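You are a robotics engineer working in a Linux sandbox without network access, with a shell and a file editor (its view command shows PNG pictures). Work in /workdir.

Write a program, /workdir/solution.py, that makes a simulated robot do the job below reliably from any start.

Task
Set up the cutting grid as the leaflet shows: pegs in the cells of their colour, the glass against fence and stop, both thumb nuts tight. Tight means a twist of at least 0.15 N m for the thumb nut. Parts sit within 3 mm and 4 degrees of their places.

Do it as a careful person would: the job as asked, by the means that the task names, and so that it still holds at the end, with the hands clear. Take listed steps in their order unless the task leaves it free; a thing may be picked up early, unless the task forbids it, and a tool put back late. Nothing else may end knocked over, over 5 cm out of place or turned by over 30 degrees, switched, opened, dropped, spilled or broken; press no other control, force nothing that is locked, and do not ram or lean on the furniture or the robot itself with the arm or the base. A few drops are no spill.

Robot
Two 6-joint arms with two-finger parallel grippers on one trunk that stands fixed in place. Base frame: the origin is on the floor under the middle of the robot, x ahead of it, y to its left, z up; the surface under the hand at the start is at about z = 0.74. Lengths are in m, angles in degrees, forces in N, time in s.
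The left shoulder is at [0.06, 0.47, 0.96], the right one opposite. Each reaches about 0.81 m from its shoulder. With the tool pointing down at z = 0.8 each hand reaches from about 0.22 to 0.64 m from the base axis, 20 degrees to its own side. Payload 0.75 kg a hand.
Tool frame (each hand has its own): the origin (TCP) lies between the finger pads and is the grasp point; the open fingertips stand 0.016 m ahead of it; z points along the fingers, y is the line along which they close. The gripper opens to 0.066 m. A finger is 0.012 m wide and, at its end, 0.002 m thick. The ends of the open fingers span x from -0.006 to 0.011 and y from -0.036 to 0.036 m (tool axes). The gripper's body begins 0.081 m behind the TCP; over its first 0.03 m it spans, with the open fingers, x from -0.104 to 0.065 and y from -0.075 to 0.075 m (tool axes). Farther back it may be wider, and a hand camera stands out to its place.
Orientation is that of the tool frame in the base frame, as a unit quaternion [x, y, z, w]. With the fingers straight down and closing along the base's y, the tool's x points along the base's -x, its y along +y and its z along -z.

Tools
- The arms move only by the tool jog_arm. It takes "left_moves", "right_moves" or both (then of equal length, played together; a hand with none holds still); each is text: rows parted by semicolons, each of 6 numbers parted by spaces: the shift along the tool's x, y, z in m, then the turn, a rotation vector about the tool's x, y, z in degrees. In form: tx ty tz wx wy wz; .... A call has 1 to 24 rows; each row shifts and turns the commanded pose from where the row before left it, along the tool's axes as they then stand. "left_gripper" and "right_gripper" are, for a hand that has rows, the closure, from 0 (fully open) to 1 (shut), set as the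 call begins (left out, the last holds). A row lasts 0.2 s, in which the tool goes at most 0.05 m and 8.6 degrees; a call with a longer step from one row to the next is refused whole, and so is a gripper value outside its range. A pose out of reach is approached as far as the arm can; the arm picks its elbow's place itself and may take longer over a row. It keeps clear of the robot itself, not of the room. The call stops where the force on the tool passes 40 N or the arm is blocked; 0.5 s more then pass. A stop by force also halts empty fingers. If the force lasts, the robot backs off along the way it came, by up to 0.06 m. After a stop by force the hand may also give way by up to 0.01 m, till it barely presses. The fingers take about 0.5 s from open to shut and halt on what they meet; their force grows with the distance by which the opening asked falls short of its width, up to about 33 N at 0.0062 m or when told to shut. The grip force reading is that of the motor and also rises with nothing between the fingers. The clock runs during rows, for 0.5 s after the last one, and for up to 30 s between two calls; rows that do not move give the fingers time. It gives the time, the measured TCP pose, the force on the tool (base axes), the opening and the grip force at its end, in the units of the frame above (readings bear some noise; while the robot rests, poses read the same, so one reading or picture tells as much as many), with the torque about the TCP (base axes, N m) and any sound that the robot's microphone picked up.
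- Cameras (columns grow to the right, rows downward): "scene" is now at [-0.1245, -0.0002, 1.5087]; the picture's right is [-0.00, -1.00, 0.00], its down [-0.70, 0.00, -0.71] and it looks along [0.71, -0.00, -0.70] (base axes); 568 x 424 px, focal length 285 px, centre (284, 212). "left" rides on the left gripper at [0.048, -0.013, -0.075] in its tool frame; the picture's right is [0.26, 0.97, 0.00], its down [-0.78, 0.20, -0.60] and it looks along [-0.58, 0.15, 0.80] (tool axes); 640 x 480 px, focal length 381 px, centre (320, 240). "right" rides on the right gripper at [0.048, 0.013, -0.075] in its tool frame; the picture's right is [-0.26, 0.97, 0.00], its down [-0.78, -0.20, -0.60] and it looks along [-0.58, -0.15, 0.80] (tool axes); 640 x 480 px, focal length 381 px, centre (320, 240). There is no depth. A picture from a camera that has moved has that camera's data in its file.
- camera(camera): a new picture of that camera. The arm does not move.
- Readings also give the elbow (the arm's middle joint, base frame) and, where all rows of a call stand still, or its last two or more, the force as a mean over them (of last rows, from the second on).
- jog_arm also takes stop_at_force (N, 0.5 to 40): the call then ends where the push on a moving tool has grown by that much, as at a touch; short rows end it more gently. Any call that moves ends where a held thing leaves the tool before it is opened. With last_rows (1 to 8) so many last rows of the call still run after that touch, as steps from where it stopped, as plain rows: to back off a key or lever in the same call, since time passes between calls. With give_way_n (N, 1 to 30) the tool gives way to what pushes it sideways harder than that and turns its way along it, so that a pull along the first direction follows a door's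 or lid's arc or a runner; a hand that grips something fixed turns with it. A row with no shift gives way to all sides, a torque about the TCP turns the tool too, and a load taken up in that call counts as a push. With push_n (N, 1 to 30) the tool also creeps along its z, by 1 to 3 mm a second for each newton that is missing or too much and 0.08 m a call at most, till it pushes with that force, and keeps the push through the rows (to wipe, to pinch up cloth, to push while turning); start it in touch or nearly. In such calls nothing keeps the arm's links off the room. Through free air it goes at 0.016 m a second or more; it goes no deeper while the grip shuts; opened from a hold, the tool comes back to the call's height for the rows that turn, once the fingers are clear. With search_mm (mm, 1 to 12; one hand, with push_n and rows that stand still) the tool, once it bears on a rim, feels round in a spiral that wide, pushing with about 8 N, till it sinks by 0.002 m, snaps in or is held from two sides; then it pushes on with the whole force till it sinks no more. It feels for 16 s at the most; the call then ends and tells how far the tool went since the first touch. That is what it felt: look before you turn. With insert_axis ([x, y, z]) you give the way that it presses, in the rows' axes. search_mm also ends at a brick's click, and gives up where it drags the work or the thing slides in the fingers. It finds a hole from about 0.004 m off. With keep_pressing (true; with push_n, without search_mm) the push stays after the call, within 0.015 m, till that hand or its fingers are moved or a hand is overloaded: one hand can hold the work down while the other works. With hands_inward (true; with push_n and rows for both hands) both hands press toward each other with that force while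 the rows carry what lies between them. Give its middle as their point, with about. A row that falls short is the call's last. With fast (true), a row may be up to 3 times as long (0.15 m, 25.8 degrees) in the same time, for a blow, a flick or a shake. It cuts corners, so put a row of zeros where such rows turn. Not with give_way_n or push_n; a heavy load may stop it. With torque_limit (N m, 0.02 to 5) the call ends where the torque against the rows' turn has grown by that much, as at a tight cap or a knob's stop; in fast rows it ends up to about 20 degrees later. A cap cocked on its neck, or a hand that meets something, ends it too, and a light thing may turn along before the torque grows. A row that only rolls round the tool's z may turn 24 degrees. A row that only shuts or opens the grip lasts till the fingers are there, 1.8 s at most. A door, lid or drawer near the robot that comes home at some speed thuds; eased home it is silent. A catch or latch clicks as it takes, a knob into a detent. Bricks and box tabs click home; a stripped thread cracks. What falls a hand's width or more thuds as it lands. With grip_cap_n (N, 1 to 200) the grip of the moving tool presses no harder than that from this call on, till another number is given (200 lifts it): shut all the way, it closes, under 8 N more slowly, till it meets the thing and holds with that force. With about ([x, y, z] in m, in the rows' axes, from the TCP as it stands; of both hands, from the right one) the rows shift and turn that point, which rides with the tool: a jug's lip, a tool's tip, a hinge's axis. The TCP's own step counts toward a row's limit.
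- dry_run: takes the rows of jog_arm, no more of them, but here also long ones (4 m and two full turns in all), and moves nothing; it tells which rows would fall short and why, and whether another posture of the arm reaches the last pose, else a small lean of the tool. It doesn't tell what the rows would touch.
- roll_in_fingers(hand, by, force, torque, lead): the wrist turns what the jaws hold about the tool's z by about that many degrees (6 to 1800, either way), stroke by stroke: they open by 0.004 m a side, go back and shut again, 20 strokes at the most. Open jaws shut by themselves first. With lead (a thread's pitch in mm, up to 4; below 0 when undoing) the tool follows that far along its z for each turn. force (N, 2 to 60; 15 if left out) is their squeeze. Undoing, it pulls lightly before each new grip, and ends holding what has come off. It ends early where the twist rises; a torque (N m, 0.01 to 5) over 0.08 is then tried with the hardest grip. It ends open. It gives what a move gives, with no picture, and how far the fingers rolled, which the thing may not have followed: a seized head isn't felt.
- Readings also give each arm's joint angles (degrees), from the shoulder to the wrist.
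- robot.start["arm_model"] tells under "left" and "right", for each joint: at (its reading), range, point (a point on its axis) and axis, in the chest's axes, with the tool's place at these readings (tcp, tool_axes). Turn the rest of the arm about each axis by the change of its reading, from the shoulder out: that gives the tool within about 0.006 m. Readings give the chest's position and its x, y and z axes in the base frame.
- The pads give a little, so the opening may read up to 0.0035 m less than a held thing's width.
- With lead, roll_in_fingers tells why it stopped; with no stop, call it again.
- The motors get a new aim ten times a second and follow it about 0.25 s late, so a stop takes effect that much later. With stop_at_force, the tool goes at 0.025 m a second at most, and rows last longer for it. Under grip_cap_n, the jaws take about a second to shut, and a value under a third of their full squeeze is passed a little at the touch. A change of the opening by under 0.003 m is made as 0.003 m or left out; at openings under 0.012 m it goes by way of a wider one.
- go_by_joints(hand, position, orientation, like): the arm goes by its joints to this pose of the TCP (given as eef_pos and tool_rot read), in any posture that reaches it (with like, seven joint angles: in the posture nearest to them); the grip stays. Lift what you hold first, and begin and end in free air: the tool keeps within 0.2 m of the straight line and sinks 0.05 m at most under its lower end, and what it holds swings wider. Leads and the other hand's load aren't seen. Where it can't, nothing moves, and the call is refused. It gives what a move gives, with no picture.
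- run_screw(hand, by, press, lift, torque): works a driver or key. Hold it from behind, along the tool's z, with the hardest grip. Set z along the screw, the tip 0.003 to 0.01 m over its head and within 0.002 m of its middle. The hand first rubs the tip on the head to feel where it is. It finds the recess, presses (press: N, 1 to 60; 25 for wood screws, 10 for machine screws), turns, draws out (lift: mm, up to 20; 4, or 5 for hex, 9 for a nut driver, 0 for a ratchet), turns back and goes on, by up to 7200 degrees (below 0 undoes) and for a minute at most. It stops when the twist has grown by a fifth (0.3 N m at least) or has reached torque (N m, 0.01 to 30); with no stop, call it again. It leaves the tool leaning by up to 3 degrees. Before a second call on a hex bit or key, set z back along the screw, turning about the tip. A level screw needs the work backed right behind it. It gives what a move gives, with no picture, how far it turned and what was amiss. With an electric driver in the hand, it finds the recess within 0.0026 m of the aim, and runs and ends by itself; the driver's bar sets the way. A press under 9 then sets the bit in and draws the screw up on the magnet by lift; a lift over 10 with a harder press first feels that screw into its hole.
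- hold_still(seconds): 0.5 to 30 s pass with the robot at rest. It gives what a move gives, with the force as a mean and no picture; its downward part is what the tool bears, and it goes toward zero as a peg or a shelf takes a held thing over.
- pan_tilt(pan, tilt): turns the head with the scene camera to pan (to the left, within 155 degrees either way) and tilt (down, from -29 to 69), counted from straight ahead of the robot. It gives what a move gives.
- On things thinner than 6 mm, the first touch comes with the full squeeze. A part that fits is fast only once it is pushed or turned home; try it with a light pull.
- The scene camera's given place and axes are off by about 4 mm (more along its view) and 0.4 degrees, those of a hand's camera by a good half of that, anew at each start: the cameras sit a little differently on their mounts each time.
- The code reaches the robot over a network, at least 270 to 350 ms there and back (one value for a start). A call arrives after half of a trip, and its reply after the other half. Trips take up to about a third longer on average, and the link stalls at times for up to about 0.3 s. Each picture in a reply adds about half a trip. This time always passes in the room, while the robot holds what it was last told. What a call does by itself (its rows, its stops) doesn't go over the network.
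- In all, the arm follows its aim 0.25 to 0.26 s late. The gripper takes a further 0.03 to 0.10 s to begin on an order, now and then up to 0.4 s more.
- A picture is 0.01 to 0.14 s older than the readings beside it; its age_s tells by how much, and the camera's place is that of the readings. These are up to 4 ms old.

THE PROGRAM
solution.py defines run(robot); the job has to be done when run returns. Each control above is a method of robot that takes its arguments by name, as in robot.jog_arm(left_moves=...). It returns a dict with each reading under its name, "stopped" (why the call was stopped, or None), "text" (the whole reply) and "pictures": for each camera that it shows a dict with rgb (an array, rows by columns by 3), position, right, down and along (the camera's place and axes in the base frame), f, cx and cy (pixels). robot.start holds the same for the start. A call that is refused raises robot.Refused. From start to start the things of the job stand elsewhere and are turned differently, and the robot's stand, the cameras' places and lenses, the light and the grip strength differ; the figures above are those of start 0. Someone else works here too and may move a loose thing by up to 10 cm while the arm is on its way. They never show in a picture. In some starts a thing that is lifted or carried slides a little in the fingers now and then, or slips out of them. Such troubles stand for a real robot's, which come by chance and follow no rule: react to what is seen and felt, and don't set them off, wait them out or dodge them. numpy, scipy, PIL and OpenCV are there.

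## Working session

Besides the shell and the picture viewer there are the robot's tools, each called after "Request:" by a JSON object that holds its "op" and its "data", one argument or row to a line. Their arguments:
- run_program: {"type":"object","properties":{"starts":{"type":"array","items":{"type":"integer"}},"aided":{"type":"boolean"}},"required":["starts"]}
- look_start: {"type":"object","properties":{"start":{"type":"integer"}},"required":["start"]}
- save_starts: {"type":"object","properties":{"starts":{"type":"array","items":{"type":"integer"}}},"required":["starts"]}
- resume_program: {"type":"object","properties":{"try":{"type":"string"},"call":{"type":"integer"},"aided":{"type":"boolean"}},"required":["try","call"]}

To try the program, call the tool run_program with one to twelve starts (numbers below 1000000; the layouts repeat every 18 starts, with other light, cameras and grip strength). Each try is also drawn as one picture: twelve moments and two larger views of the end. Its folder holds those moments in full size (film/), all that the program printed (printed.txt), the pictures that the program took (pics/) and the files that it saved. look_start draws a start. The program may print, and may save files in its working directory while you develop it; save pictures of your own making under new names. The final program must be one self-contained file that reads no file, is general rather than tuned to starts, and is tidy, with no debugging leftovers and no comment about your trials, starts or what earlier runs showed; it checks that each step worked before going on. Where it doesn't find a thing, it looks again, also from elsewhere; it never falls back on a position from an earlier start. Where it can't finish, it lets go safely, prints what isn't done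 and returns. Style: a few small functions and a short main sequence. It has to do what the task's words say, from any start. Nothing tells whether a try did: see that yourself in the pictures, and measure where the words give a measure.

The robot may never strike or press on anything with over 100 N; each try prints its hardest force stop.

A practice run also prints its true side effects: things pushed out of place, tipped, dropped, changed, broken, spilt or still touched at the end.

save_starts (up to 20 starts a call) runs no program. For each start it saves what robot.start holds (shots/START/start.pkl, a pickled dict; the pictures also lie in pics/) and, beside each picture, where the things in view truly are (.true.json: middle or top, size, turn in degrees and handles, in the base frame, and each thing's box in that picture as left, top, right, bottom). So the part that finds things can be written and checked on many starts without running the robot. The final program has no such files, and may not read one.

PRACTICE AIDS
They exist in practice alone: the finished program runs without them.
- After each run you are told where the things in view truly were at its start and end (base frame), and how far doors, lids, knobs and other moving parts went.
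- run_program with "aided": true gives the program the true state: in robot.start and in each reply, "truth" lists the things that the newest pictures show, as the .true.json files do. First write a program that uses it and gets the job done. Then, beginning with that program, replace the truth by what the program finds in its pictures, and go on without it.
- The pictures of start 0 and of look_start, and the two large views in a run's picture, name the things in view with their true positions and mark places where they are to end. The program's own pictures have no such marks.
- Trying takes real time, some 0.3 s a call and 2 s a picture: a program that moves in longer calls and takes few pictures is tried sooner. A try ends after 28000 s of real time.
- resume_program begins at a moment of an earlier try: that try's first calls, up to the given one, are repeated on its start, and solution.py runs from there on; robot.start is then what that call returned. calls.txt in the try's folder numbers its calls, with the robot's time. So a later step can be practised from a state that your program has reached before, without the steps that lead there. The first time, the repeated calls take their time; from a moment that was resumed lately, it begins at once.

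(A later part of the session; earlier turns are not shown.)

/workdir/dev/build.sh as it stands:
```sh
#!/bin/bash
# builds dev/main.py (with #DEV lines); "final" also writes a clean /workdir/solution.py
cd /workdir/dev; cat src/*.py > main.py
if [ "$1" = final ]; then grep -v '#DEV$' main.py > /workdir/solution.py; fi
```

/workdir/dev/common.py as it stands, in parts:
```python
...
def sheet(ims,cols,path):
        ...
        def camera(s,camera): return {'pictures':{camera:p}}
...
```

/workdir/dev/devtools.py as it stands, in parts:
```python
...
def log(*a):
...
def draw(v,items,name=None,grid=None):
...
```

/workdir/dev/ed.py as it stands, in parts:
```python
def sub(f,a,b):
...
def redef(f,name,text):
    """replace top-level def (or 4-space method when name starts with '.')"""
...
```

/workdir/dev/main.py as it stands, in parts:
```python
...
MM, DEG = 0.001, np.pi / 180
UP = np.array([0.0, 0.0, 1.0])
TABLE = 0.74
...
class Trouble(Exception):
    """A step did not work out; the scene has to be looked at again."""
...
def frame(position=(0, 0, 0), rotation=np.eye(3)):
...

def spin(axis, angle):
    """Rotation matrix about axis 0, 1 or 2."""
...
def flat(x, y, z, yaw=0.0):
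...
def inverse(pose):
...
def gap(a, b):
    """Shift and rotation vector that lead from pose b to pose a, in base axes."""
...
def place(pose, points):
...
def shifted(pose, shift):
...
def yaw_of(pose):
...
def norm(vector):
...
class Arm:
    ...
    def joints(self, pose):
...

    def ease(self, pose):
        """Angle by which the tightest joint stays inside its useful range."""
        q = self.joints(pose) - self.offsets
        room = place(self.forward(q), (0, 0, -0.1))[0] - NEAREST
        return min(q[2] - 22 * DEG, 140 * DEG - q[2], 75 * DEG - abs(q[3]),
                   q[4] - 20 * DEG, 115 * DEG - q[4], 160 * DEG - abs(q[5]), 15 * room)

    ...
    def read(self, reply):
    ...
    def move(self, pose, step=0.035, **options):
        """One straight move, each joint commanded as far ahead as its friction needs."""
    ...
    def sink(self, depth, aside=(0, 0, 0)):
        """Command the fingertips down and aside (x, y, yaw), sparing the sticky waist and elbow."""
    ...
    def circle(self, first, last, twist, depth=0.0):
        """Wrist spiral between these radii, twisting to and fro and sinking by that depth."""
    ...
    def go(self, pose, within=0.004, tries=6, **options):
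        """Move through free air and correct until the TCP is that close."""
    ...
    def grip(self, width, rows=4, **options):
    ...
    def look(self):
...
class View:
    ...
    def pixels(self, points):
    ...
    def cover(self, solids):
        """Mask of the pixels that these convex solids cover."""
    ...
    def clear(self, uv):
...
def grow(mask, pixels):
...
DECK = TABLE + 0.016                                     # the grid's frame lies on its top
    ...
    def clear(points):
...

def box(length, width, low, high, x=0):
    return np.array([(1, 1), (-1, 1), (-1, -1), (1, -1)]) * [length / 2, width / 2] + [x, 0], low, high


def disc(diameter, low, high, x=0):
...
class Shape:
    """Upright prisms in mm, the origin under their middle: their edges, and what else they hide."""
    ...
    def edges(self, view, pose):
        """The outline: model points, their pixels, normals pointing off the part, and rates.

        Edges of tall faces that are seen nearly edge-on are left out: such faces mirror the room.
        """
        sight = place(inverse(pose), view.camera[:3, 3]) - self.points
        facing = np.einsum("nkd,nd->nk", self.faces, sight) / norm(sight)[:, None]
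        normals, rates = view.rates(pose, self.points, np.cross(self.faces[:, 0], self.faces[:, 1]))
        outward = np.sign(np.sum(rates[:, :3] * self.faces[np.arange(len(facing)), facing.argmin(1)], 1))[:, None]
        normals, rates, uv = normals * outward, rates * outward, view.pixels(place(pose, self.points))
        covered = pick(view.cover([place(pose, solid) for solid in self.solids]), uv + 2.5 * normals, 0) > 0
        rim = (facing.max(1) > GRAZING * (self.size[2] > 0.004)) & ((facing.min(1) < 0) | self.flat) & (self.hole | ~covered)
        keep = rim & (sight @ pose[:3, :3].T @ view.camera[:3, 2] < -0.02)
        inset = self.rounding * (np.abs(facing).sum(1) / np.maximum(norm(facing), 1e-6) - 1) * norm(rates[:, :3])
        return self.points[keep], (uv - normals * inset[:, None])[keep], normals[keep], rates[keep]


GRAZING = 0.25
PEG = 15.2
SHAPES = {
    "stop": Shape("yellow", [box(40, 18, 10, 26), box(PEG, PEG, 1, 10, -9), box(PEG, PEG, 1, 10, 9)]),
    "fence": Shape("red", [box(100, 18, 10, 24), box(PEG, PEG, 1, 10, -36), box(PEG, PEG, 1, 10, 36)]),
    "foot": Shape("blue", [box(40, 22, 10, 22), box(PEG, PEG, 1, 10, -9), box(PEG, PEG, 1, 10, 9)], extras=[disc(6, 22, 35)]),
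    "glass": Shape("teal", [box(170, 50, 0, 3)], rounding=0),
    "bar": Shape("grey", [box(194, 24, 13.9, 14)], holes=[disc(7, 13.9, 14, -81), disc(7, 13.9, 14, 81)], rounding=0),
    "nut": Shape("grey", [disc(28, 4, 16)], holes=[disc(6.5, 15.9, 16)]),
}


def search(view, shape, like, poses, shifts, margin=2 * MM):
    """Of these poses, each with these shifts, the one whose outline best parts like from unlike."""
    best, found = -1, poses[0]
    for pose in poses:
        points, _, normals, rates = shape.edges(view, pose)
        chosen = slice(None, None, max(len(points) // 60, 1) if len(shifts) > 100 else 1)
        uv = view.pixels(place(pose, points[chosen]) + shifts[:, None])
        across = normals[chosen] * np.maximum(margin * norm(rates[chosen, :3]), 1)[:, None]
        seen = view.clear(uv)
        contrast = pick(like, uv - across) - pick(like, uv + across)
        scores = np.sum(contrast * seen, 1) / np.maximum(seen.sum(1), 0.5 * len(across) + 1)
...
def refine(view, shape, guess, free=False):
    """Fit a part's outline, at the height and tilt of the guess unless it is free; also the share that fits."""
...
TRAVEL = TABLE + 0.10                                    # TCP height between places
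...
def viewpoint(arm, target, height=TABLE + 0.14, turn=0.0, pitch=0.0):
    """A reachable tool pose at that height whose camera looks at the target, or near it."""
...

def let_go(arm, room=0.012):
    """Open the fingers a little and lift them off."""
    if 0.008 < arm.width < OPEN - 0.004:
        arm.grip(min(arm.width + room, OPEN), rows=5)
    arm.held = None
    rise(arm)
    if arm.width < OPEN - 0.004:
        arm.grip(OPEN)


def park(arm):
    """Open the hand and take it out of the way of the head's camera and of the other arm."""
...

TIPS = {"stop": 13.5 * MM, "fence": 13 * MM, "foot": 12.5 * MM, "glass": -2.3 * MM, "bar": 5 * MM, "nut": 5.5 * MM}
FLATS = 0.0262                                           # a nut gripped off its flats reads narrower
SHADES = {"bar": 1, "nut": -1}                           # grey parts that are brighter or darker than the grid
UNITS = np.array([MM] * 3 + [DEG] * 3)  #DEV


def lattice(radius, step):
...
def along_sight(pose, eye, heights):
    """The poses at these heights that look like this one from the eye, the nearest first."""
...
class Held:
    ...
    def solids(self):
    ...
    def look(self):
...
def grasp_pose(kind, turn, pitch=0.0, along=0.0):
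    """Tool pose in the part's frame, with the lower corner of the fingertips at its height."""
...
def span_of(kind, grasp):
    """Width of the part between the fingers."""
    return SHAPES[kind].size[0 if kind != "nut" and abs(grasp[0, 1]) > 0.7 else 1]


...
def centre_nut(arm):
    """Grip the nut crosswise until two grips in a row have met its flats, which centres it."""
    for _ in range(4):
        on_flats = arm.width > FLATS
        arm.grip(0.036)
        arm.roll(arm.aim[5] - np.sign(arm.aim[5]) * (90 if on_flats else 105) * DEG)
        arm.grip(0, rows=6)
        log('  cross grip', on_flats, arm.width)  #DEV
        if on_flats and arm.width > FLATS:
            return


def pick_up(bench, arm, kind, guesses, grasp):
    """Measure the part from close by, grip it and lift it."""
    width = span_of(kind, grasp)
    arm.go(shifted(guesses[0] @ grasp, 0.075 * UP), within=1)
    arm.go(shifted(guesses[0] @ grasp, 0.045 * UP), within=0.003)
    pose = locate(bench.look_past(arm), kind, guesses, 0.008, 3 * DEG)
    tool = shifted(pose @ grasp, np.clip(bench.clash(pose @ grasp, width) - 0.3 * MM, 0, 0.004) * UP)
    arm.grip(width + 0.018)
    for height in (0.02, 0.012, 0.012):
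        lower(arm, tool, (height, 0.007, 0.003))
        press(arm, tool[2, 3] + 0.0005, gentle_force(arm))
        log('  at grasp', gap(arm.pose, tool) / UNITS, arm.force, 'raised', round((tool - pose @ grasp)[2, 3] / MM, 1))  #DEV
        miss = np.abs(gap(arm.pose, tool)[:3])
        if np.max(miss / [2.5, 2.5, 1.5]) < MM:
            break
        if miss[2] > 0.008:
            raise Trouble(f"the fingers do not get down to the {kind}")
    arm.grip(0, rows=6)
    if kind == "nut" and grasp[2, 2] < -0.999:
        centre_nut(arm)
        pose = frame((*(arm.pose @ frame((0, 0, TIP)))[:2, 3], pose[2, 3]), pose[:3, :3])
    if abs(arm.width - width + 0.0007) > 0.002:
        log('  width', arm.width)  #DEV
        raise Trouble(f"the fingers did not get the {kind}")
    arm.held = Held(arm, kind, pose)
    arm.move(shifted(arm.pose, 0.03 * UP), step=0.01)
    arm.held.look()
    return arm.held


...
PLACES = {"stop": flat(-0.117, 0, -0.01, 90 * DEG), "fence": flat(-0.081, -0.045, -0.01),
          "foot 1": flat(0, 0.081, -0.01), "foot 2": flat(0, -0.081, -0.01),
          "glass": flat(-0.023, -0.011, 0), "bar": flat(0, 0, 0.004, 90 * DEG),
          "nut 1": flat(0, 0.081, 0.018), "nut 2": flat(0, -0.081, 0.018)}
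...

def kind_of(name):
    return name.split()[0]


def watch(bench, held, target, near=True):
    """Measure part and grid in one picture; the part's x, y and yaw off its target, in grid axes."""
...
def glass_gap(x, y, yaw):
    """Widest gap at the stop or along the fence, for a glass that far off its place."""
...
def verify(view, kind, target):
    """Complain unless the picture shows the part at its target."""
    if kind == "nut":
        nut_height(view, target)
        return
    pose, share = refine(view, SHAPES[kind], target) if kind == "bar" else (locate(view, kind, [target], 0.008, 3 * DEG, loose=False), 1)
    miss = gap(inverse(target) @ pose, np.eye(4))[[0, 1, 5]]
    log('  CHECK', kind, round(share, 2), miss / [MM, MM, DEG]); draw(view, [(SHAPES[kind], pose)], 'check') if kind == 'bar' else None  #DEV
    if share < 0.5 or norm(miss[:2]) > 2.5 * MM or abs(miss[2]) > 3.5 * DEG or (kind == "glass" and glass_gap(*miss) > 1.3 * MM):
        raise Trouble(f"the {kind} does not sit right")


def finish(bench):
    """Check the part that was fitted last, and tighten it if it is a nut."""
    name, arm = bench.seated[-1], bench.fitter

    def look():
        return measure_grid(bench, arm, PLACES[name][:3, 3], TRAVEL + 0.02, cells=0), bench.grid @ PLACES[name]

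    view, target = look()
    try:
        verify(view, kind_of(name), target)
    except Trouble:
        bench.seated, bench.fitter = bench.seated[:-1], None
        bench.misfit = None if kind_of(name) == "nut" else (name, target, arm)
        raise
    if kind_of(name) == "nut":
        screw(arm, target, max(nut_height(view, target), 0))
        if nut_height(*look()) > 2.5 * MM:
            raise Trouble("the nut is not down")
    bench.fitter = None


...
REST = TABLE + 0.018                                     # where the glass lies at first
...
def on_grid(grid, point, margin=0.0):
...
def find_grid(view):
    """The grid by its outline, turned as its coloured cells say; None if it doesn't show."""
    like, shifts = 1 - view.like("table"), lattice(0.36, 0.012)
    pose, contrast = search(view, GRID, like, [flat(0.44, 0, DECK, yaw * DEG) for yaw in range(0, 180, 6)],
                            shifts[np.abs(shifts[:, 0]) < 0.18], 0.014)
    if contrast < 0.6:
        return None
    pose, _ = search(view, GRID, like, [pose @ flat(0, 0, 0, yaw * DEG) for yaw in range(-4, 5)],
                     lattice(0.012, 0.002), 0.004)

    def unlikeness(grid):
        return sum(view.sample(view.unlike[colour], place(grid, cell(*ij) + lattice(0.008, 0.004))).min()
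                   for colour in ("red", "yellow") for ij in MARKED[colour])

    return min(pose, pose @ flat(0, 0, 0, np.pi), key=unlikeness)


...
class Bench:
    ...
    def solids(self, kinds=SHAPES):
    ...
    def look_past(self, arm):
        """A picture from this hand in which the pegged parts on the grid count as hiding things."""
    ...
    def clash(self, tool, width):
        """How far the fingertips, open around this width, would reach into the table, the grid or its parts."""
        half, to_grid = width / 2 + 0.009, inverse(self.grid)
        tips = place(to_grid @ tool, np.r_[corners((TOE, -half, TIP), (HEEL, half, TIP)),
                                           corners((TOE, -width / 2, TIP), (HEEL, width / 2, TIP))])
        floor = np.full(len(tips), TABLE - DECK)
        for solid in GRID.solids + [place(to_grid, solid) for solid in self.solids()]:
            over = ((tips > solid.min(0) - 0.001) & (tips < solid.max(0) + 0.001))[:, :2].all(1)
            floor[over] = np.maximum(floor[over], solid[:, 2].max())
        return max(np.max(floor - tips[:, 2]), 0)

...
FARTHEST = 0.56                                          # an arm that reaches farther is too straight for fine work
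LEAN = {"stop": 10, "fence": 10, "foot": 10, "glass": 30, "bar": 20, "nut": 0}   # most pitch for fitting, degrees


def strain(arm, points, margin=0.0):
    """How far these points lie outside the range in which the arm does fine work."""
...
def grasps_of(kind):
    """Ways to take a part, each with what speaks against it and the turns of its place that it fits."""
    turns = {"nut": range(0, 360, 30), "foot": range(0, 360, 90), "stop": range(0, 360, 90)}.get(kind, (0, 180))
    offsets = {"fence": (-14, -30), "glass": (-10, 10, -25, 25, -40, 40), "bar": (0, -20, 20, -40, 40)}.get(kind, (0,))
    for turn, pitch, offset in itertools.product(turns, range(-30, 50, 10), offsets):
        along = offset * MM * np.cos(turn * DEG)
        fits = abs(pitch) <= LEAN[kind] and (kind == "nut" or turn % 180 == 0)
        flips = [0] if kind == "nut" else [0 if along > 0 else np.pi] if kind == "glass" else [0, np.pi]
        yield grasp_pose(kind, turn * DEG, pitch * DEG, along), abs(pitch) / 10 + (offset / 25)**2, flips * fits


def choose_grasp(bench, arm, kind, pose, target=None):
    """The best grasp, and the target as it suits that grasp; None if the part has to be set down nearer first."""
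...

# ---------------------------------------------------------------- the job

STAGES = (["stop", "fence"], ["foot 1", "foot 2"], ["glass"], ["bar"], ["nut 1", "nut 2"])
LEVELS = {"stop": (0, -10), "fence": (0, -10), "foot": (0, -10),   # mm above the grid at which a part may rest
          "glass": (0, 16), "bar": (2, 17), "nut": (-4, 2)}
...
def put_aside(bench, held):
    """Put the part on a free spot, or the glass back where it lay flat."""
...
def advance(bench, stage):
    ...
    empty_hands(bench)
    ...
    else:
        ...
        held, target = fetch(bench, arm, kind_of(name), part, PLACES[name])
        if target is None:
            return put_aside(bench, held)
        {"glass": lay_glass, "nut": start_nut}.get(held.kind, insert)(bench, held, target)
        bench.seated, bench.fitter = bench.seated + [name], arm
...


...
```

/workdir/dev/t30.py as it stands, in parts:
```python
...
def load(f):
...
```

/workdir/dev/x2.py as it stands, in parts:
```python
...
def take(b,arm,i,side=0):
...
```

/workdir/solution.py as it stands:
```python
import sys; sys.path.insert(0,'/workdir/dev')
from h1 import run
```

```bash
cd /workdir/dev; cat > /tmp/x.py <<'EOF'
from ed import *
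# --- shapes
sub('e','''def box(length, width, low, high, x=0):
    return np.array([(1, 1), (-1, 1), (-1, -1), (1, -1)]) * [length / 2, width / 2] + [x, 0], low, high''',
'''def box(length, width, low, high, x=0, y=0):
    return np.array([(1, 1), (-1, 1), (-1, -1), (1, -1)]) * [length / 2, width / 2] + [x, y], low, high''')
sub('e','''        rim = (facing.max(1) > GRAZING * (self.size[2] > 0.004)) & ((facing.min(1) < 0) | self.flat) & (self.hole | ~covered)
''','''        grazing = 0.25 if self.size[2] > 0.004 and not self.flat.all() else 0
        rim = (facing.max(1) > grazing) & ((facing.min(1) < 0) | self.flat) & (self.hole | ~covered)
''')
sub('e','GRAZING = 0.25\n','')
sub('e','''    "nut": Shape("grey", [disc(28, 4, 16)], holes=[disc(6.5, 15.9, 16)]),
}
''','''    "nut": Shape("grey", [disc(28, 4, 16)], holes=[disc(6.5, 15.9, 16)]),
    "fence on edge": Shape("red", [box(100, 14, 0, 18), *(box(PEG, 9, 1.4, 16.6, x, -11.5) for x in (-36, 36))]),
    "fence upside down": Shape("red", [box(100, 18, 0, 14), *(box(PEG, PEG, 14, 23, x) for x in (-36, 36))]),
    "bar on edge": Shape("grey", [box(122, 14, 23.9, 24), *(box(36, 6, 23.9, 24, x, 4) for x in (-79, 79))], rounding=0),
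    "bar upside down": Shape("grey", [box(122, 24, 13.9, 14), *(box(36, 24, 5.9, 6, x) for x in (-79, 79))],
                             holes=[disc(7, 5.9, 6, x) for x in (-81, 81)], rounding=0),
}
TOPPLED = {"fence upside down": ("fence on edge", 7, 9), "fence on edge": ("fence", 9, 17),   # after a quarter turn,
           "bar upside down": ("bar on edge", 7, 12), "bar on edge": ("bar", 12, 7)}   # and the axis' heights in mm


def kind_of(name):
    return name.split()[0]
''')
sub('i','''def kind_of(name):
    return name.split()[0]


''','')
# --- locate
redef('g','locate','''
def outline_fits(view, kind, guess, radius, turn, loose):
    """The fits near this guess, each with its merit. A long, loose part may lie at another height, or aslant."""
    shape = SHAPES[kind].body if kind not in TOPPLED and TABLE + 0.003 < guess[2, 3] < DECK - 0.005 else SHAPES[kind]
    like = view.like(shape.colour)
    if kind_of(kind) in SHADES:
        like = like * np.clip(0.55 + 3 * SHADES[kind_of(kind)] * (view.light + 0.1), 0.3, 1)
    poses = [guess @ flat(0, 0, 0, a * turn) for a in np.linspace(-1, 1, 7 + 6 * int(turn > 20 * DEG))]
    pose, _ = refine(view, shape, search(view, shape, like, poses, lattice(radius, radius / 12))[0])
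    pose, _ = search(view, shape, like, [pose], np.outer(np.linspace(-0.25, 0.25, 91) * shape.size[0], pose[:3, 0]))
    for free in (False, True)[:1 + (loose and shape.size[0] > 0.05)]:
        pose, share = refine(view, shape, pose, free)
        contrast = search(view, shape, like, [pose], np.zeros((1, 3)))[1]
        trust = 0.03 if share > 0.85 and kind in ("glass", "bar") else -0.2
        FITS.append((kind, free, round(share, 2), round(contrast, 2), round((pose[2, 3] - TABLE) / MM, 1), pose))  #DEV
        if pose[2, 3] > TABLE - 0.005 and contrast > 0.25 and share > 0.4:
            yield share + contrast + free * trust - 0.04 * (kind in TOPPLED), kind, pose


def locate(view, guesses, radius=0.008, turn=3 * DEG, loose=True):
    """Kind and pose of the part near one of these guesses."""
    FITS.clear()  #DEV
    fits = [fit for kind, guess in guesses for fit in outline_fits(view, kind, guess, radius, turn, loose)]
    if not fits:
        log('  no fit', *sorted([f[:5] for f in FITS], key=lambda f: -f[2] - f[3])[:2]); draw(view, [(SHAPES[guesses[0][0]], guesses[0][1])], 'loc_' + kind_of(guesses[0][0]))  #DEV
        raise Trouble(f"the {guesses[0][0]} is not where it was seen")
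    _, kind, pose = max(fits, key=lambda fit: fit[0])
    log('  locate', *[f[:5] for f in FITS if f[5] is pose][0], gap(pose, guesses[0][1]) / UNITS, *sorted([f[:5] for f in FITS if f[0] != kind], key=lambda f: -f[2] - f[3])[:1]); draw(view, [(SHAPES[kind], pose)], 'loc_' + kind_of(kind))  #DEV
    return kind, pose
''')
sub('g','UNITS = np.array([MM] * 3 + [DEG] * 3)  #DEV\n','UNITS = np.array([MM] * 3 + [DEG] * 3); FITS = []  #DEV\n')
sub('g','''TIPS = {"stop": 13.5 * MM, "fence": 13 * MM, "foot": 12.5 * MM, "glass": -2.3 * MM, "bar": 5 * MM, "nut": 5.5 * MM}
''','''TIPS = {"stop": 13.5 * MM, "fence": 13 * MM, "foot": 12.5 * MM, "glass": -2.3 * MM, "bar": 5 * MM, "nut": 5.5 * MM,
        "fence on edge": 4 * MM, "fence upside down": 3 * MM, "bar on edge": 9 * MM, "bar upside down": 3 * MM}
''')
sub('g','return SHAPES[kind].size[0 if','return SHAPES[kind].body.size[0 if')
sub('g','''    pose = locate(bench.look_past(arm), kind, guesses, 0.008, 3 * DEG)
''','''    _, pose = locate(bench.mask_parts(arm.look()), [(kind, guess) for guess in guesses])
''')
sub('g','''    arm.grip(0, rows=6)
    if kind == "nut" and''','''    if kind == "glass" and (tool - pose @ grasp)[2, 3] > 0.003:   # it leans: half shut, the fingers get deeper
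        arm.grip(width + 0.005)
        arm.sink(0.0025)
        log('  half shut', gap(arm.pose, pose @ grasp) / UNITS, arm.force, arm.width)  #DEV
    arm.grip(0, rows=6)
    if kind == "nut" and''')
sub('g','''    arm.move(shifted(arm.pose, 0.03 * UP), step=0.01)
    arm.held.look()
    return arm.held
''','''    return arm.held
''')
sub('g','def pick_up(bench, arm, kind, guesses, grasp):\n    """Measure the part from close by, grip it and lift it."""','def take(bench, arm, kind, guesses, grasp):\n    """Measure the part from close by and grip it."""')
# --- verify
sub('i','''    pose, share = refine(view, SHAPES[kind], target) if kind == "bar" else (locate(view, kind, [target], 0.008, 3 * DEG, loose=False), 1)
''','''    start = target if kind == "bar" else locate(view, [(kind, target)], loose=False)[1]
    pose, share = refine(view, SHAPES[kind], start)
''')
sub('i','''    if share < 0.5 or norm(miss[:2]) > 2.5 * MM or abs(miss[2]) > 3.5 * DEG or (kind == "glass" and glass_gap(*miss) > 1.3 * MM):
''','''    apart = kind == "glass" and glass_gap(*miss) > 1.3 * MM
    if share < 0.45 or norm(miss[:2]) > 2.5 * MM or abs(miss[2]) > 3.5 * DEG or apart:
''')
sub('i','''        verify(view, kind_of(name), target)''','''        verify(bench.mask_parts(view) if name == "glass" else view, kind_of(name), target)''')
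redef('j','.look_past','''
    def mask_parts(self, view):
        """This picture, with the pegged parts on the grid counted as hiding things."""
        view.hidden |= grow(view.cover(self.solids(("stop", "fence", "foot"))), 3)
        return view
''')
sub('j','floor[over] = np.maximum(floor[over], solid[:, 2].max())','floor[over] = np.maximum(floor[over], solid[:, 2].max() + 0.001)')
sub('j','    if contrast < 0.6:\n        return None','    log(\'  grid contrast\', round(contrast, 2))  #DEV\n    if contrast < 0.5:\n        return None')
# --- ease
sub('b','''    def ease(self, pose):''','''    def ease(self, pose, roll=75 * DEG):''')
sub('b','140 * DEG - q[2], 75 * DEG - abs(q[3])','140 * DEG - q[2], roll - abs(q[3])')
# --- plan
sub('k','''LEAN = {"stop": 10, "fence": 10, "foot": 10, "glass": 30, "bar": 20, "nut": 0}   # most pitch for fitting, degrees
''','''LEAN = {"stop": 10, "fence": 10, "foot": 10, "glass": 30, "bar": 20, "nut": 0}   # most pitch for fitting, degrees
OFFSETS = {"fence": (-14, -30), "glass": (-10, 10, -25, 25, -40, 40), "bar": (0, -20, 20, -40, 40),   # mm off the middle
           "fence on edge": (-14,), "fence upside down": (-36,), "bar on edge": (-25,), "bar upside down": (-25,)}
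''')
sub('k','''    offsets = {"fence": (-14, -30), "glass": (-10, 10, -25, 25, -40, 40), "bar": (0, -20, 20, -40, 40)}.get(kind, (0,))
    for turn, pitch, offset in itertools.product(turns, range(-30, 50, 10), offsets):''','''    for turn, pitch, offset in itertools.product(turns, range(-30, 50, 10), OFFSETS.get(kind, (0,))):''')
sub('k','fits = abs(pitch) <= LEAN[kind] and (kind','fits = kind in LEAN and abs(pitch) <= LEAN[kind] and (kind')
sub('k','''

# ---------------------------------------------------------------- the job
''','''

def meeting(held, taker):
    """Where in the air the held part, a quarter turn on, suits both arms; the giver's tool, the pose, the grasp."""
    kind, before, after = TOPPLED[held.kind]
    turned = inverse(held.hold @ frame(before * MM * UP, spin(0, -np.pi / 2)) @ frame(-after * MM * UP))
    along = turned[0, 3] - 0.05 * np.sign(turned[0, 3])
    options = itertools.product([flat(x, y, TABLE + 0.16, yaw * DEG) for x in (0.32, 0.36, 0.4)
                                 for y in np.arange(-0.15, 0.16, 0.05) for yaw in range(0, 360, 15)],
                                [grasp_pose(kind, turn, 0, along) for turn in (0, np.pi)])
    pose, grasp = max(options, key=lambda o: min(held.arm.ease(o[0] @ turned, 140 * DEG), taker.ease(o[0] @ o[1])))
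    log('===== turn over', held.kind, pose[:2, 3], round(yaw_of(pose) / DEG), held.arm.joints(pose @ turned) / DEG, taker.joints(pose @ grasp) / DEG)  #DEV
    return pose @ turned, pose, grasp


# ---------------------------------------------------------------- the job
''')
redef('k','fetch','''
def levels(bench, kind, pose):
    """The heights at which a part that is seen about there may rest."""
    heights = [] if on_grid(bench.grid, pose[:3, 3]) else [TABLE] + [REST] * (kind == "glass")
    if on_grid(bench.grid, pose[:3, 3], SHAPES[kind].size[0] / 2 - 0.014):
        heights += [DECK + level * MM for level in LEVELS.get(kind, (0,))]
    return heights


def fetch(bench, arm, kind, pose, target=None):
    """Look from above how a part lies and pick it up; also the target as it suits the grasp."""
    rise(arm)
    arm.go(viewpoint(arm, pose[:3, 3]), within=1)
    view = bench.mask_parts(arm.look())
    guesses = [(posture, guess @ flat(0, 0, 0, yaw)) for posture in SHAPES if kind_of(posture) == kind
               for guess in along_sight(pose, bench.eye, levels(bench, posture, pose))
               for yaw in (0, np.pi)[:1 + ("edge" in posture)]]
    bench.doubted.append(pose[:3, 3])
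    kind, pose = locate(view, guesses, 0.03, (30 if kind in ("stop", "foot") else 15) * DEG)
    bench.doubted.pop()
    grasp, target = choose_grasp(bench, arm, kind, pose, target)
    guesses = along_sight(flat(*pose[:3, 3], yaw_of(pose)), view.camera[:3, 3], levels(bench, kind, pose))
    held = take(bench, arm, kind, [pose] + guesses, grasp)
    arm.move(shifted(arm.pose, 0.03 * UP), step=0.01)
    held.look()
    return held, target


def turn_over(bench, held):
    """Roll a toppled part a quarter turn in the air, where the other hand takes it from above."""
    giver, taker = held.arm, bench.arms[held.arm.sign > 0]
    tool, pose, grasp = meeting(held, taker)
    giver.go(shifted(giver.pose, (tool - giver.pose)[2, 3] * UP), within=1)
    giver.go(tool)
    try:
        held = take(bench, taker, TOPPLED[held.kind][0], [pose], grasp)
    except Trouble:
        let_go(taker, clear=pose[2, 3] + 0.08)
        park(taker)
        raise
    giver.grip(giver.width + 0.02, rows=5)
    giver.held = None
    giver.go(giver.pose @ frame((0, 0, -0.06)), within=1)
    park(giver)
    put_aside(bench, held)
''')
sub('k','''        if target is None:
            return put_aside(bench, held)
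''','''        if held.kind in TOPPLED and held.hold[2, 2] < -np.cos(8 * DEG):
            return turn_over(bench, held)
        if target is None:
            return put_aside(bench, held)
''')
redef('f','rise','''
def rise(arm, height=TRAVEL):
    """Straight up to this height."""
    if arm.pose[2, 3] < height - 0.01:
        arm.move(shifted(arm.pose, (height - arm.pose[2, 3]) * UP), step=0.02)
''')
sub('f','def let_go(arm, room=0.012):','def let_go(arm, room=0.012, height=TRAVEL):')
sub('f','''    arm.held = None
    rise(arm)''','''    arm.held = None
    rise(arm, height)''')
sub('k','let_go(taker, clear=pose[2, 3] + 0.08)','let_go(taker, height=pose[2, 3] + 0.08)')
sub('k','    giver.go(shifted(giver.pose, (tool - giver.pose)[2, 3] * UP), within=1)\n','    rise(giver, tool[2, 3])\n')
EOF
PYTHONPATH=. python /tmp/x.py && ./build.sh && cat > t61.py <<'EOF'
from t30 import *
import main,re,sys,time
from multiprocessing import Pool
# posture classification on stored far views
def job(a):
    f,kind,tr=a
    v,(p,),_=load(f)
    if v.tool[2,3]<.86: return None
    z0=p[2,3]; base=TABLE if abs(z0-TABLE)<.006 else None
    hs=lambda k:[TABLE] if base else [TABLE]+[DECK+l*MM for l in LEVELS.get(k,(0,))]
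    p=flat(*p[:3,3],yaw_of(p))@flat(.004,-.003,0,2*DEG)
    g=[(k,q@flat(0,0,0,y)) for k in SHAPES if kind_of(k)==kind for q in along_sight(p,v.camera[:3,3],hs(k)) for y in (0,np.pi)[:1+('edge' in k)]]
    t=time.time()
    try: k,q=locate(v,g,.03,15*DEG)
    except Trouble: return (f[14:],tr,'none')
    F=main.FITS; b=[x[:5] for x in F if x[5] is q][0]; o=max([x[:5] for x in F if x[0]!=k],key=lambda x:x[2]+x[3])
    return (f[14:],tr,' '.join(map(str,b)),'|',' '.join(map(str,o)),round(b[2]+b[3]-o[2]-o[3],2),round(time.time()-t,1))
jobs=[]
for d in sorted(glob.glob('/workdir/runs/05[679]_start*')+glob.glob('/workdir/runs/060_start*')):
    L=open(d+'/log.txt').read().split('\n'); tr=''
    for i,l in enumerate(L):
        if l.startswith('TRUTH'): tr=l
        m=re.match(r'  locate (fence|bar) ',l)
        if m and m.group(1) in sys.argv[1:] and 'CHECK' not in L[i+2]:
            t=re.search(r'TILT %s (\d+)'%m.group(1),tr)
            jobs.append((d+'/'+L[i+1].strip()[1:-1]+'.pk',m.group(1),int(t.group(1)) if t else 0))
with Pool(4) as P: R=[r for r in P.map(job,jobs) if r]
pickle.dump(R,open('/tmp/R.pkl','wb'))
def want(t): return 'edge' if 60<t<120 else 'upside' if t>=120 else ''
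ok=[r for r in R if len(r)>3 and ((want(r[1]) in r[2]) if want(r[1]) else r[2].split()[1] in('True','False'))]
for w in ('','edge','upside'):
    m=[r[5] for r in ok if want(r[1])==w]; print(w,len(m),len([r for r in R if want(r[1])==w]),np.quantile(m,[0,.1,.5]) if m else '')
for r in R:
    if r not in ok or r[5]<.06: print(*r)
print('time',np.median([r[6] for r in ok]),max(r[6] for r in ok))
EOF
nproc; time OMP_NUM_THREADS=1 python t61.py fence; time OMP_NUM_THREADS=1 python t61.py bar
```

```text
2
 43 45 [-0.07  0.03  0.25]
edge 41 41 [0.07 0.11 0.4 ]
upside 28 28 [-0.09  0.03  0.09]
056_start100/d033.pk 0 fence False 1.0 0.98 0.0 | fence upside down True 0.95 0.99 -5.0 0.04 1.1
056_start104/d003.pk 0 fence False 1.0 0.99 -0.0 | fence upside down True 0.97 0.99 8.0 0.03 1.7
056_start108/d014.pk 0 fence False 0.99 0.99 0.0 | fence upside down True 0.97 0.99 -2.8 0.02 1.5
056_start109/d003.pk 0 fence False 0.97 0.93 -0.0 | fence upside down True 0.93 0.97 -0.6 -0.0 1.6
057_start122/d003.pk 0 fence False 0.89 0.97 0.0 | fence upside down True 0.96 0.97 8.1 -0.07 1.6
057_start127/d003.pk 0 fence False 0.96 0.94 -0.0 | fence upside down True 0.95 0.97 2.9 -0.02 2.0
057_start127/d008.pk 0 fence upside down False 0.98 0.98 -0.0 | fence True 0.91 0.96 -1.3 0.09 1.6
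057_start127/d012.pk 0 fence upside down False 0.98 0.98 -0.0 | fence True 0.97 0.96 -1.6 0.03 1.2
057_start127/d066.pk 180 fence upside down False 0.84 0.97 -0.0 | fence True 0.86 0.95 -6.9 0.0 3.5
057_start127/d070.pk 180 fence upside down False 0.81 0.97 -0.0 | fence True 0.91 0.96 -9.1 -0.09 4.2
057_start130/d018.pk 0 fence False 0.72 0.58 -0.0 | fence upside down True 0.7 0.56 -0.4 0.04 1.7
057_start130/d045.pk 180 fence upside down False 0.86 0.95 -0.0 | fence True 0.83 0.93 -1.3 0.05 1.3
057_start130/d080.pk 180 fence upside down False 0.92 0.95 -0.0 | fence True 0.89 0.94 -2.0 0.04 1.6
057_start130/d098.pk 180 fence upside down False 0.86 0.95 -0.0 | fence True 0.85 0.94 -1.9 0.02 1.4
057_start130/d132.pk 180 fence upside down False 0.85 0.95 -0.0 | fence True 0.81 0.94 -1.3 0.05 1.5
060_start140/d003.pk 0 fence False 0.99 1.0 -0.0 | fence upside down True 0.96 0.99 6.5 0.04 1.1
time 1.6 4.2
 75 79 [-0.02  0.22  0.31]
edge 0 0 
upside 7 15 [0.12 0.13 0.3 ]
057_start120/d169.pk 0 none
057_start124/d184.pk 17 none
057_start124/d189.pk 17 bar False 0.74 0.76 -0.0 | bar on edge True 0.77 0.72 9.1 0.01 2.3
060_start134/d167.pk 165 bar True 0.44 0.33 24.1 | bar upside down True 0.28 0.39 -5.7 0.1 4.7
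060_start134/d177.pk 165 bar True 0.46 0.58 6.0 | bar upside down True 0.28 0.37 18.2 0.39 4.8
060_start134/d188.pk 168 bar True 0.84 0.57 -4.4 | bar on edge True 0.77 0.43 21.8 0.21 2.3
060_start134/d194.pk 168 bar True 0.89 0.97 1.4 | bar upside down True 0.87 0.86 2.6 0.13 2.1
060_start134/d200.pk 180 bar True 0.9 0.98 2.4 | bar upside down True 0.9 0.89 2.4 0.09 2.5
060_start136/d109.pk 172 bar False 0.48 0.43 33.0 | bar upside down True 0.59 0.38 38.7 -0.06 5.5
060_start136/d121.pk 180 bar True 0.91 0.97 1.8 | bar upside down False 0.89 0.93 0.0 0.06 2.4
060_start136/d133.pk 180 bar True 0.9 0.96 2.5 | bar upside down False 0.9 0.94 0.0 0.02 2.3
060_start137/d112.pk 0 bar on edge False 0.63 0.27 16.0 | bar True 0.46 0.52 11.2 -0.08 5.5
060_start139/d115.pk 19 bar False 0.66 0.79 18.0 | bar upside down True 0.77 0.7 29.3 -0.02 3.6
060_start142/d125.pk 0 bar upside down False 0.57 0.32 16.0 | bar False 0.84 0.24 0.0 -0.19 2.3
time 2.4 5.8
real	1m4.651s
user	2m4.273s
sys	0m2.192s

real	1m24.269s
user	2m40.702s
sys	0m1.798s
```

```bash
cd /workdir/dev; cat > t62.py <<'EOF'
from t30 import *
import main
from common import sheet
ims=[]
kind=sys.argv[1]
for a in sys.argv[2:]:
    r,s,n=a.split('_'); v,(p,),_=load('/workdir/runs/%s_start%s/d%03d.pk'%(r,s,int(n)))
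    z0=p[2,3]; base=TABLE if abs(z0-TABLE)<.006 else None
    hs=lambda k:[TABLE] if base else [TABLE]+[DECK+l*MM for l in LEVELS.get(k,(0,))]
    p=flat(*p[:3,3],yaw_of(p))@flat(.004,-.003,0,2*DEG)
    g=[(k,q@flat(0,0,0,y)) for k in SHAPES if kind_of(k)==kind for q in along_sight(p,v.camera[:3,3],hs(k)) for y in (0,np.pi)[:1+('edge' in k)]]
    try: locate(v,g,.03,15*DEG)
    except Trouble: pass
    F=sorted(main.FITS,key=lambda x:-x[2]-x[3]); f1=F[0]; f2=[f for f in F if f[0]!=f1[0]][0]
    uv=v.pixels(place(f1[5],np.concatenate(SHAPES[f1[0]].solids))); c=(uv.min(0)+uv.max(0))/2; h=np.ptp(uv,axis=0).max()/2+12
    for f in (f1,f2):
        s=240/h; M=np.float32([[s,0,240-s*c[0]],[0,s,240-s*c[1]]])
        im=cv2.warpAffine(np.clip(v.rgb*1.3,0,255).astype(np.uint8),M,(480,480),flags=cv2.INTER_CUBIC)
        for q in SHAPES[f[0]].edges(v,f[5])[1]: cv2.circle(im,tuple(np.int32((q*s+M[:,2])*16)),14,(0,255,255),-1,cv2.LINE_AA,4)
        cv2.putText(im,a+' '+' '.join(map(str,f[:5])),(4,470),0,.5,(255,255,0)); ims.append(im)
sheet(ims,4,'v.png')
EOF
python t62.py bar 060_134_200 060_136_121 060_134_194 060_134_167; cp v.png v2.png;  python show.py .6 057_127:8,12 060_142:125 060_137:112 060_136:109 057_120:169; grep -B12 -m1 'd008' ../runs/057_start127/log.txt | grep TRUTH
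```

```text
(no output)
```

View /workdir/dev/v2.png

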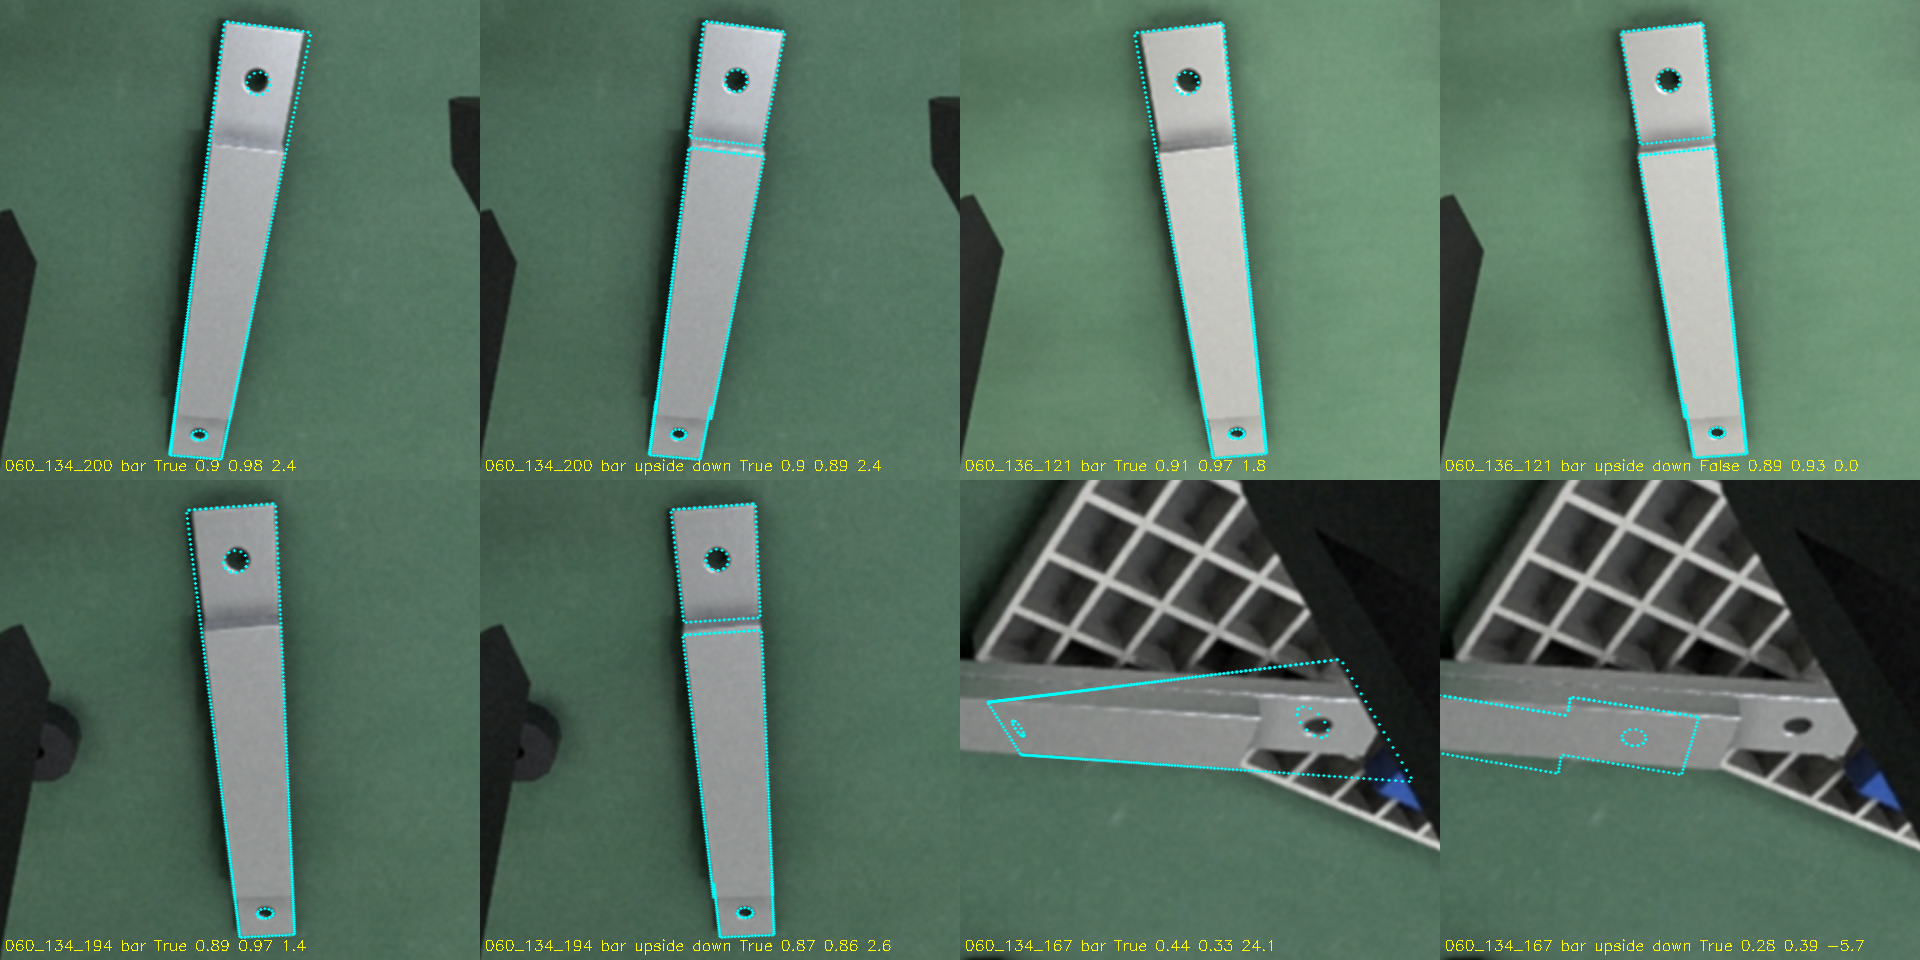

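View /workdir/dev/v.png

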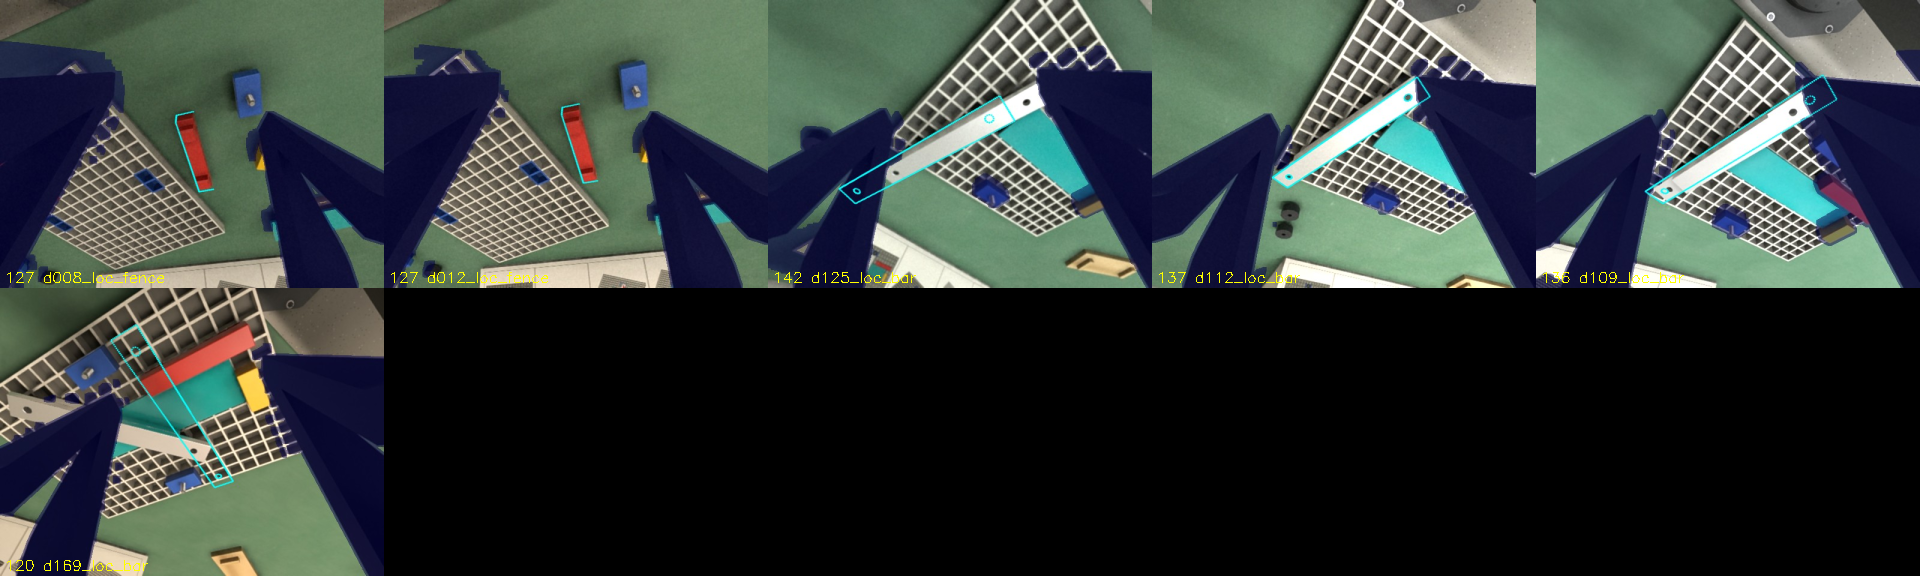

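```bash
cd /workdir/dev; cat > /tmp/x.py <<'EOF'
from ed import *
sub('e','''                             holes=[disc(7, 5.9, 6, x) for x in (-81, 81)], rounding=0),''','''                             holes=[disc(7, 5.9, 6, x) for x in (-81, 81)],
                             extras=[box(0.1, 24, 6, 14, x) for x in (-61, 61)], rounding=0),''')
sub('g','''        trust = 0.03 if share > 0.85 and kind in ("glass", "bar") else -0.2
''','''        trust = 0.03 if share > 0.85 and kind_of(kind) in ("glass", "bar") else -0.2
''')
sub('g','''and contrast > 0.25 and share > 0.4:
            yield share + contrast + free * trust - 0.04 * (kind in TOPPLED), kind, pose''','''and contrast > 0.25 and share > (0.65 if kind in TOPPLED else 0.4):
            yield share + contrast + free * trust, kind, pose''')
EOF
PYTHONPATH=. python /tmp/x.py && ./build.sh; sed -i 's/Pool(4)/Pool(2)/' t61.py; OMP_NUM_THREADS=1 python t61.py bar
cat > t63.py <<'EOF'
from t30 import *
import main,re
# glass check on stored views, with the seated parts masked
class B: pass
rows=[]
for d in sorted(glob.glob('/workdir/runs/05[679]_start*')+glob.glob('/workdir/runs/060_start*')):
    L=open(d+'/log.txt').read().split('\n'); n=0
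    for i,l in enumerate(L):
        if l.startswith('  CHECK glass') and n<2:
            n+=1; k=int(L[i-1].strip()[2:-1]); v,_,g=load(d+'/d%03d.pk'%(k-1))
            S=[place(g@PLACES[nm],s) for nm in ('stop','fence','foot 1','foot 2') for s in SHAPES[kind_of(nm)].solids]
            v.hidden|=grow(v.cover(S),3); t=g@PLACES['glass']
            p=locate(v,[('glass',t)],loose=False)[1]; p,sh=refine(v,SHAPES['glass'],p); m=gap(inverse(t)@p,np.eye(4))[[0,1,5]]
            tr=[x for x in L[i:i+4] if x.startswith('TRUTH')]; tr=re.search(r'glass\[.*?\]',tr[0]).group(0) if tr and 'glass[' in tr[0] else ''
            print(d[-12:],l[16:].ljust(20),m/[MM,MM,DEG],round(sh,2),round(glass_gap(*m)/MM,2),tr)
EOF
python t63.py
```

```text
 75 79 [0.01 0.06 0.21]
edge 0 0 
upside 11 15 [0.08 0.08 0.25]
056_start103/d076.pk 0 bar True 0.99 0.98 3.1 | bar upside down True 0.93 0.99 5.3 0.05 0.8
057_start120/d169.pk 0 none
057_start124/d184.pk 17 none
057_start124/d189.pk 17 bar False 0.74 0.76 -0.0 | bar on edge True 0.77 0.72 9.1 0.01 0.9
060_start134/d167.pk 165 bar True 0.44 0.33 24.1 | bar upside down True 0.3 0.39 -6.9 0.08 2.3
060_start134/d177.pk 165 bar True 0.46 0.58 6.0 | bar upside down True 0.31 0.41 16.0 0.32 2.1
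060_start134/d188.pk 168 bar True 0.84 0.57 -4.4 | bar on edge True 0.77 0.43 21.8 0.21 0.9
060_start135/d154.pk 0 bar True 0.96 0.65 20.1 | bar upside down True 0.96 0.63 25.0 0.02 2.0
060_start136/d109.pk 172 bar False 0.48 0.43 33.0 | bar upside down True 0.68 0.35 29.1 -0.12 1.6
060_start137/d117.pk 12 bar True 0.87 0.71 22.0 | bar upside down True 0.83 0.71 19.4 0.04 2.0
060_start139/d101.pk 0 bar True 0.99 0.98 3.0 | bar upside down True 0.95 0.99 5.3 0.03 0.7
060_start139/d105.pk 0 bar True 0.99 0.98 2.8 | bar upside down True 0.93 0.99 4.6 0.05 0.8
060_start139/d115.pk 19 bar upside down False 0.71 0.78 16.0 | bar True 0.81 0.78 14.4 -0.1 1.6
060_start142/d125.pk 0 none
time 1.1 2.6
056_start100 [ 0.24  0.76 -0.02]  [ 0.22  0.76 -0.03] 0.79 0.81 glass[-23 -11 0 0]
056_start101 [-0.03  0.58 -0.07]  [-0.03  0.58 -0.07] 0.88 0.68 glass[-23 -11 0 0]
056_start102 [-0.07 -0.31 -0.22]  [-0.03 -0.32 -0.15] 0.99 -0.03 glass[-23 -12 0 0]
056_start103 [ 0.11 -0.47 -0.18]  [ 0.12 -0.46 -0.17] 0.98 0.12 glass[-23 -11 0 0]
056_start104 [-0.05 -0.29 -0.2 ]  [-0.03 -0.3  -0.14] 0.99 -0.03 glass[-24 -12 0 0]
056_start106 [-0.37  0.5  -0.32]  [-0.14  0.48 -0.34] 0.97 0.99 glass[-24 -11 0 0]
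056_start108 [ 0.14  0.68 -0.26]  [ 0.15  0.71 -0.22] 0.92 1.04 glass[-22 -11 0 0]
056_start109 [ 1.09 -0.66 -0.44]  [ 1.1  -0.68 -0.42] 1.0 1.1 glass[-23 -12 0 0]
057_start120 [-0.08  0.25 -0.33]  [-0.07  0.36 -0.35] 0.99 0.87 glass[-24 -11 0 -1]
057_start120 [-0.14 -0.27 -0.31]  [-0.09 -0.23 -0.28] 1.0 0.18 glass[-23 -12 0 0]
057_start124 [-0.25  0.35 -0.54]  [ 0.1   0.39 -0.54] 0.92 1.19 glass[-22 -12 0 0]
057_start124 [-0.36  0.41 -0.54]  [ 0.02  0.4  -0.53] 0.91 1.19 glass[-24 -11 0 0]
060_start133 [-0.1  -0.46 -0.1 ]  [-0.06 -0.35 -0.21] 0.91 -0.04 glass[-23 -11 0 0]
060_start133 [-0.19 -0.32  0.  ]  [-0.18 -0.22 -0.09] 0.91 -0.09 glass[-23 -11 0 0]
060_start134 [ 0.08  0.46 -0.  ]  [0.08 0.46 0.01] 1.0 0.46 glass[-23 -11 0 0]
060_start134 [ 0.29  0.38 -0.07]  [ 0.29  0.37 -0.06] 0.95 0.46 glass[-23 -11 0 0]
060_start135 [0.09 0.16 0.03]     [0.11 0.16 0.03] 0.98 0.15 glass[-23 -11 0 0]
060_start135 [ 0.03  0.09 -0.08]  [ 0.05  0.09 -0.08] 0.95 0.21 glass[-23 -11 0 0]
060_start136 [ 0.05  0.75 -0.18]  [-0.04  0.74 -0.17] 0.71 1.0 glass[-24 -11 0 -1]
060_start136 [ 0.24  0.78 -0.12]  [ 0.06  0.79 -0.09] 0.73 0.93 glass[-23 -11 0 -1]
060_start137 [ 0.01  0.65 -0.04]  [-0.02  0.65 -0.03] 0.91 0.69 glass[-23 -11 0 -1]
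060_start137 [ 0.51  0.58 -0.07]  [ 0.37  0.57 -0.06] 0.9 0.66 glass[-23 -11 0 -1]
060_start138 [ 3.41 -0.35 -0.36]  [-0.01 -0.33 -0.35] 0.98 0.2 glass[-22 -11 0 0]
060_start138 [ 3.4  -0.35 -0.39]  [-0.02 -0.34 -0.36] 0.98 0.2 glass[-23 -12 0 0]
060_start139 [ 1.1  -0.42 -0.18]  [-0.1  -0.46 -0.13] 0.99 -0.1 glass[-23 -11 0 0]
060_start139 [ 1.02 -0.48 -0.15]  [-0.05 -0.53 -0.06] 0.98 -0.05 glass[-23 -11 0 0]
060_start141 [ 1.92  0.46 -0.14]  [ 0.07  0.5  -0.15] 1.0 0.72 glass[-23 -10 0 0]
060_start141 [ 1.64 -0.43 -0.1 ]  [ 0.36 -0.46 -0.06] 0.99 0.36 glass[-22 -11 0 0]
060_start142 [-0.08  0.29 -0.14]  [ 0.14  0.31 -0.16] 0.88 0.55 glass[-23 -12 0 0]
060_start142 [ 0.47  0.26 -0.76]  [ 0.67  0.25 -0.75] 0.92 1.36 glass[-23 -11 0 -1]
```

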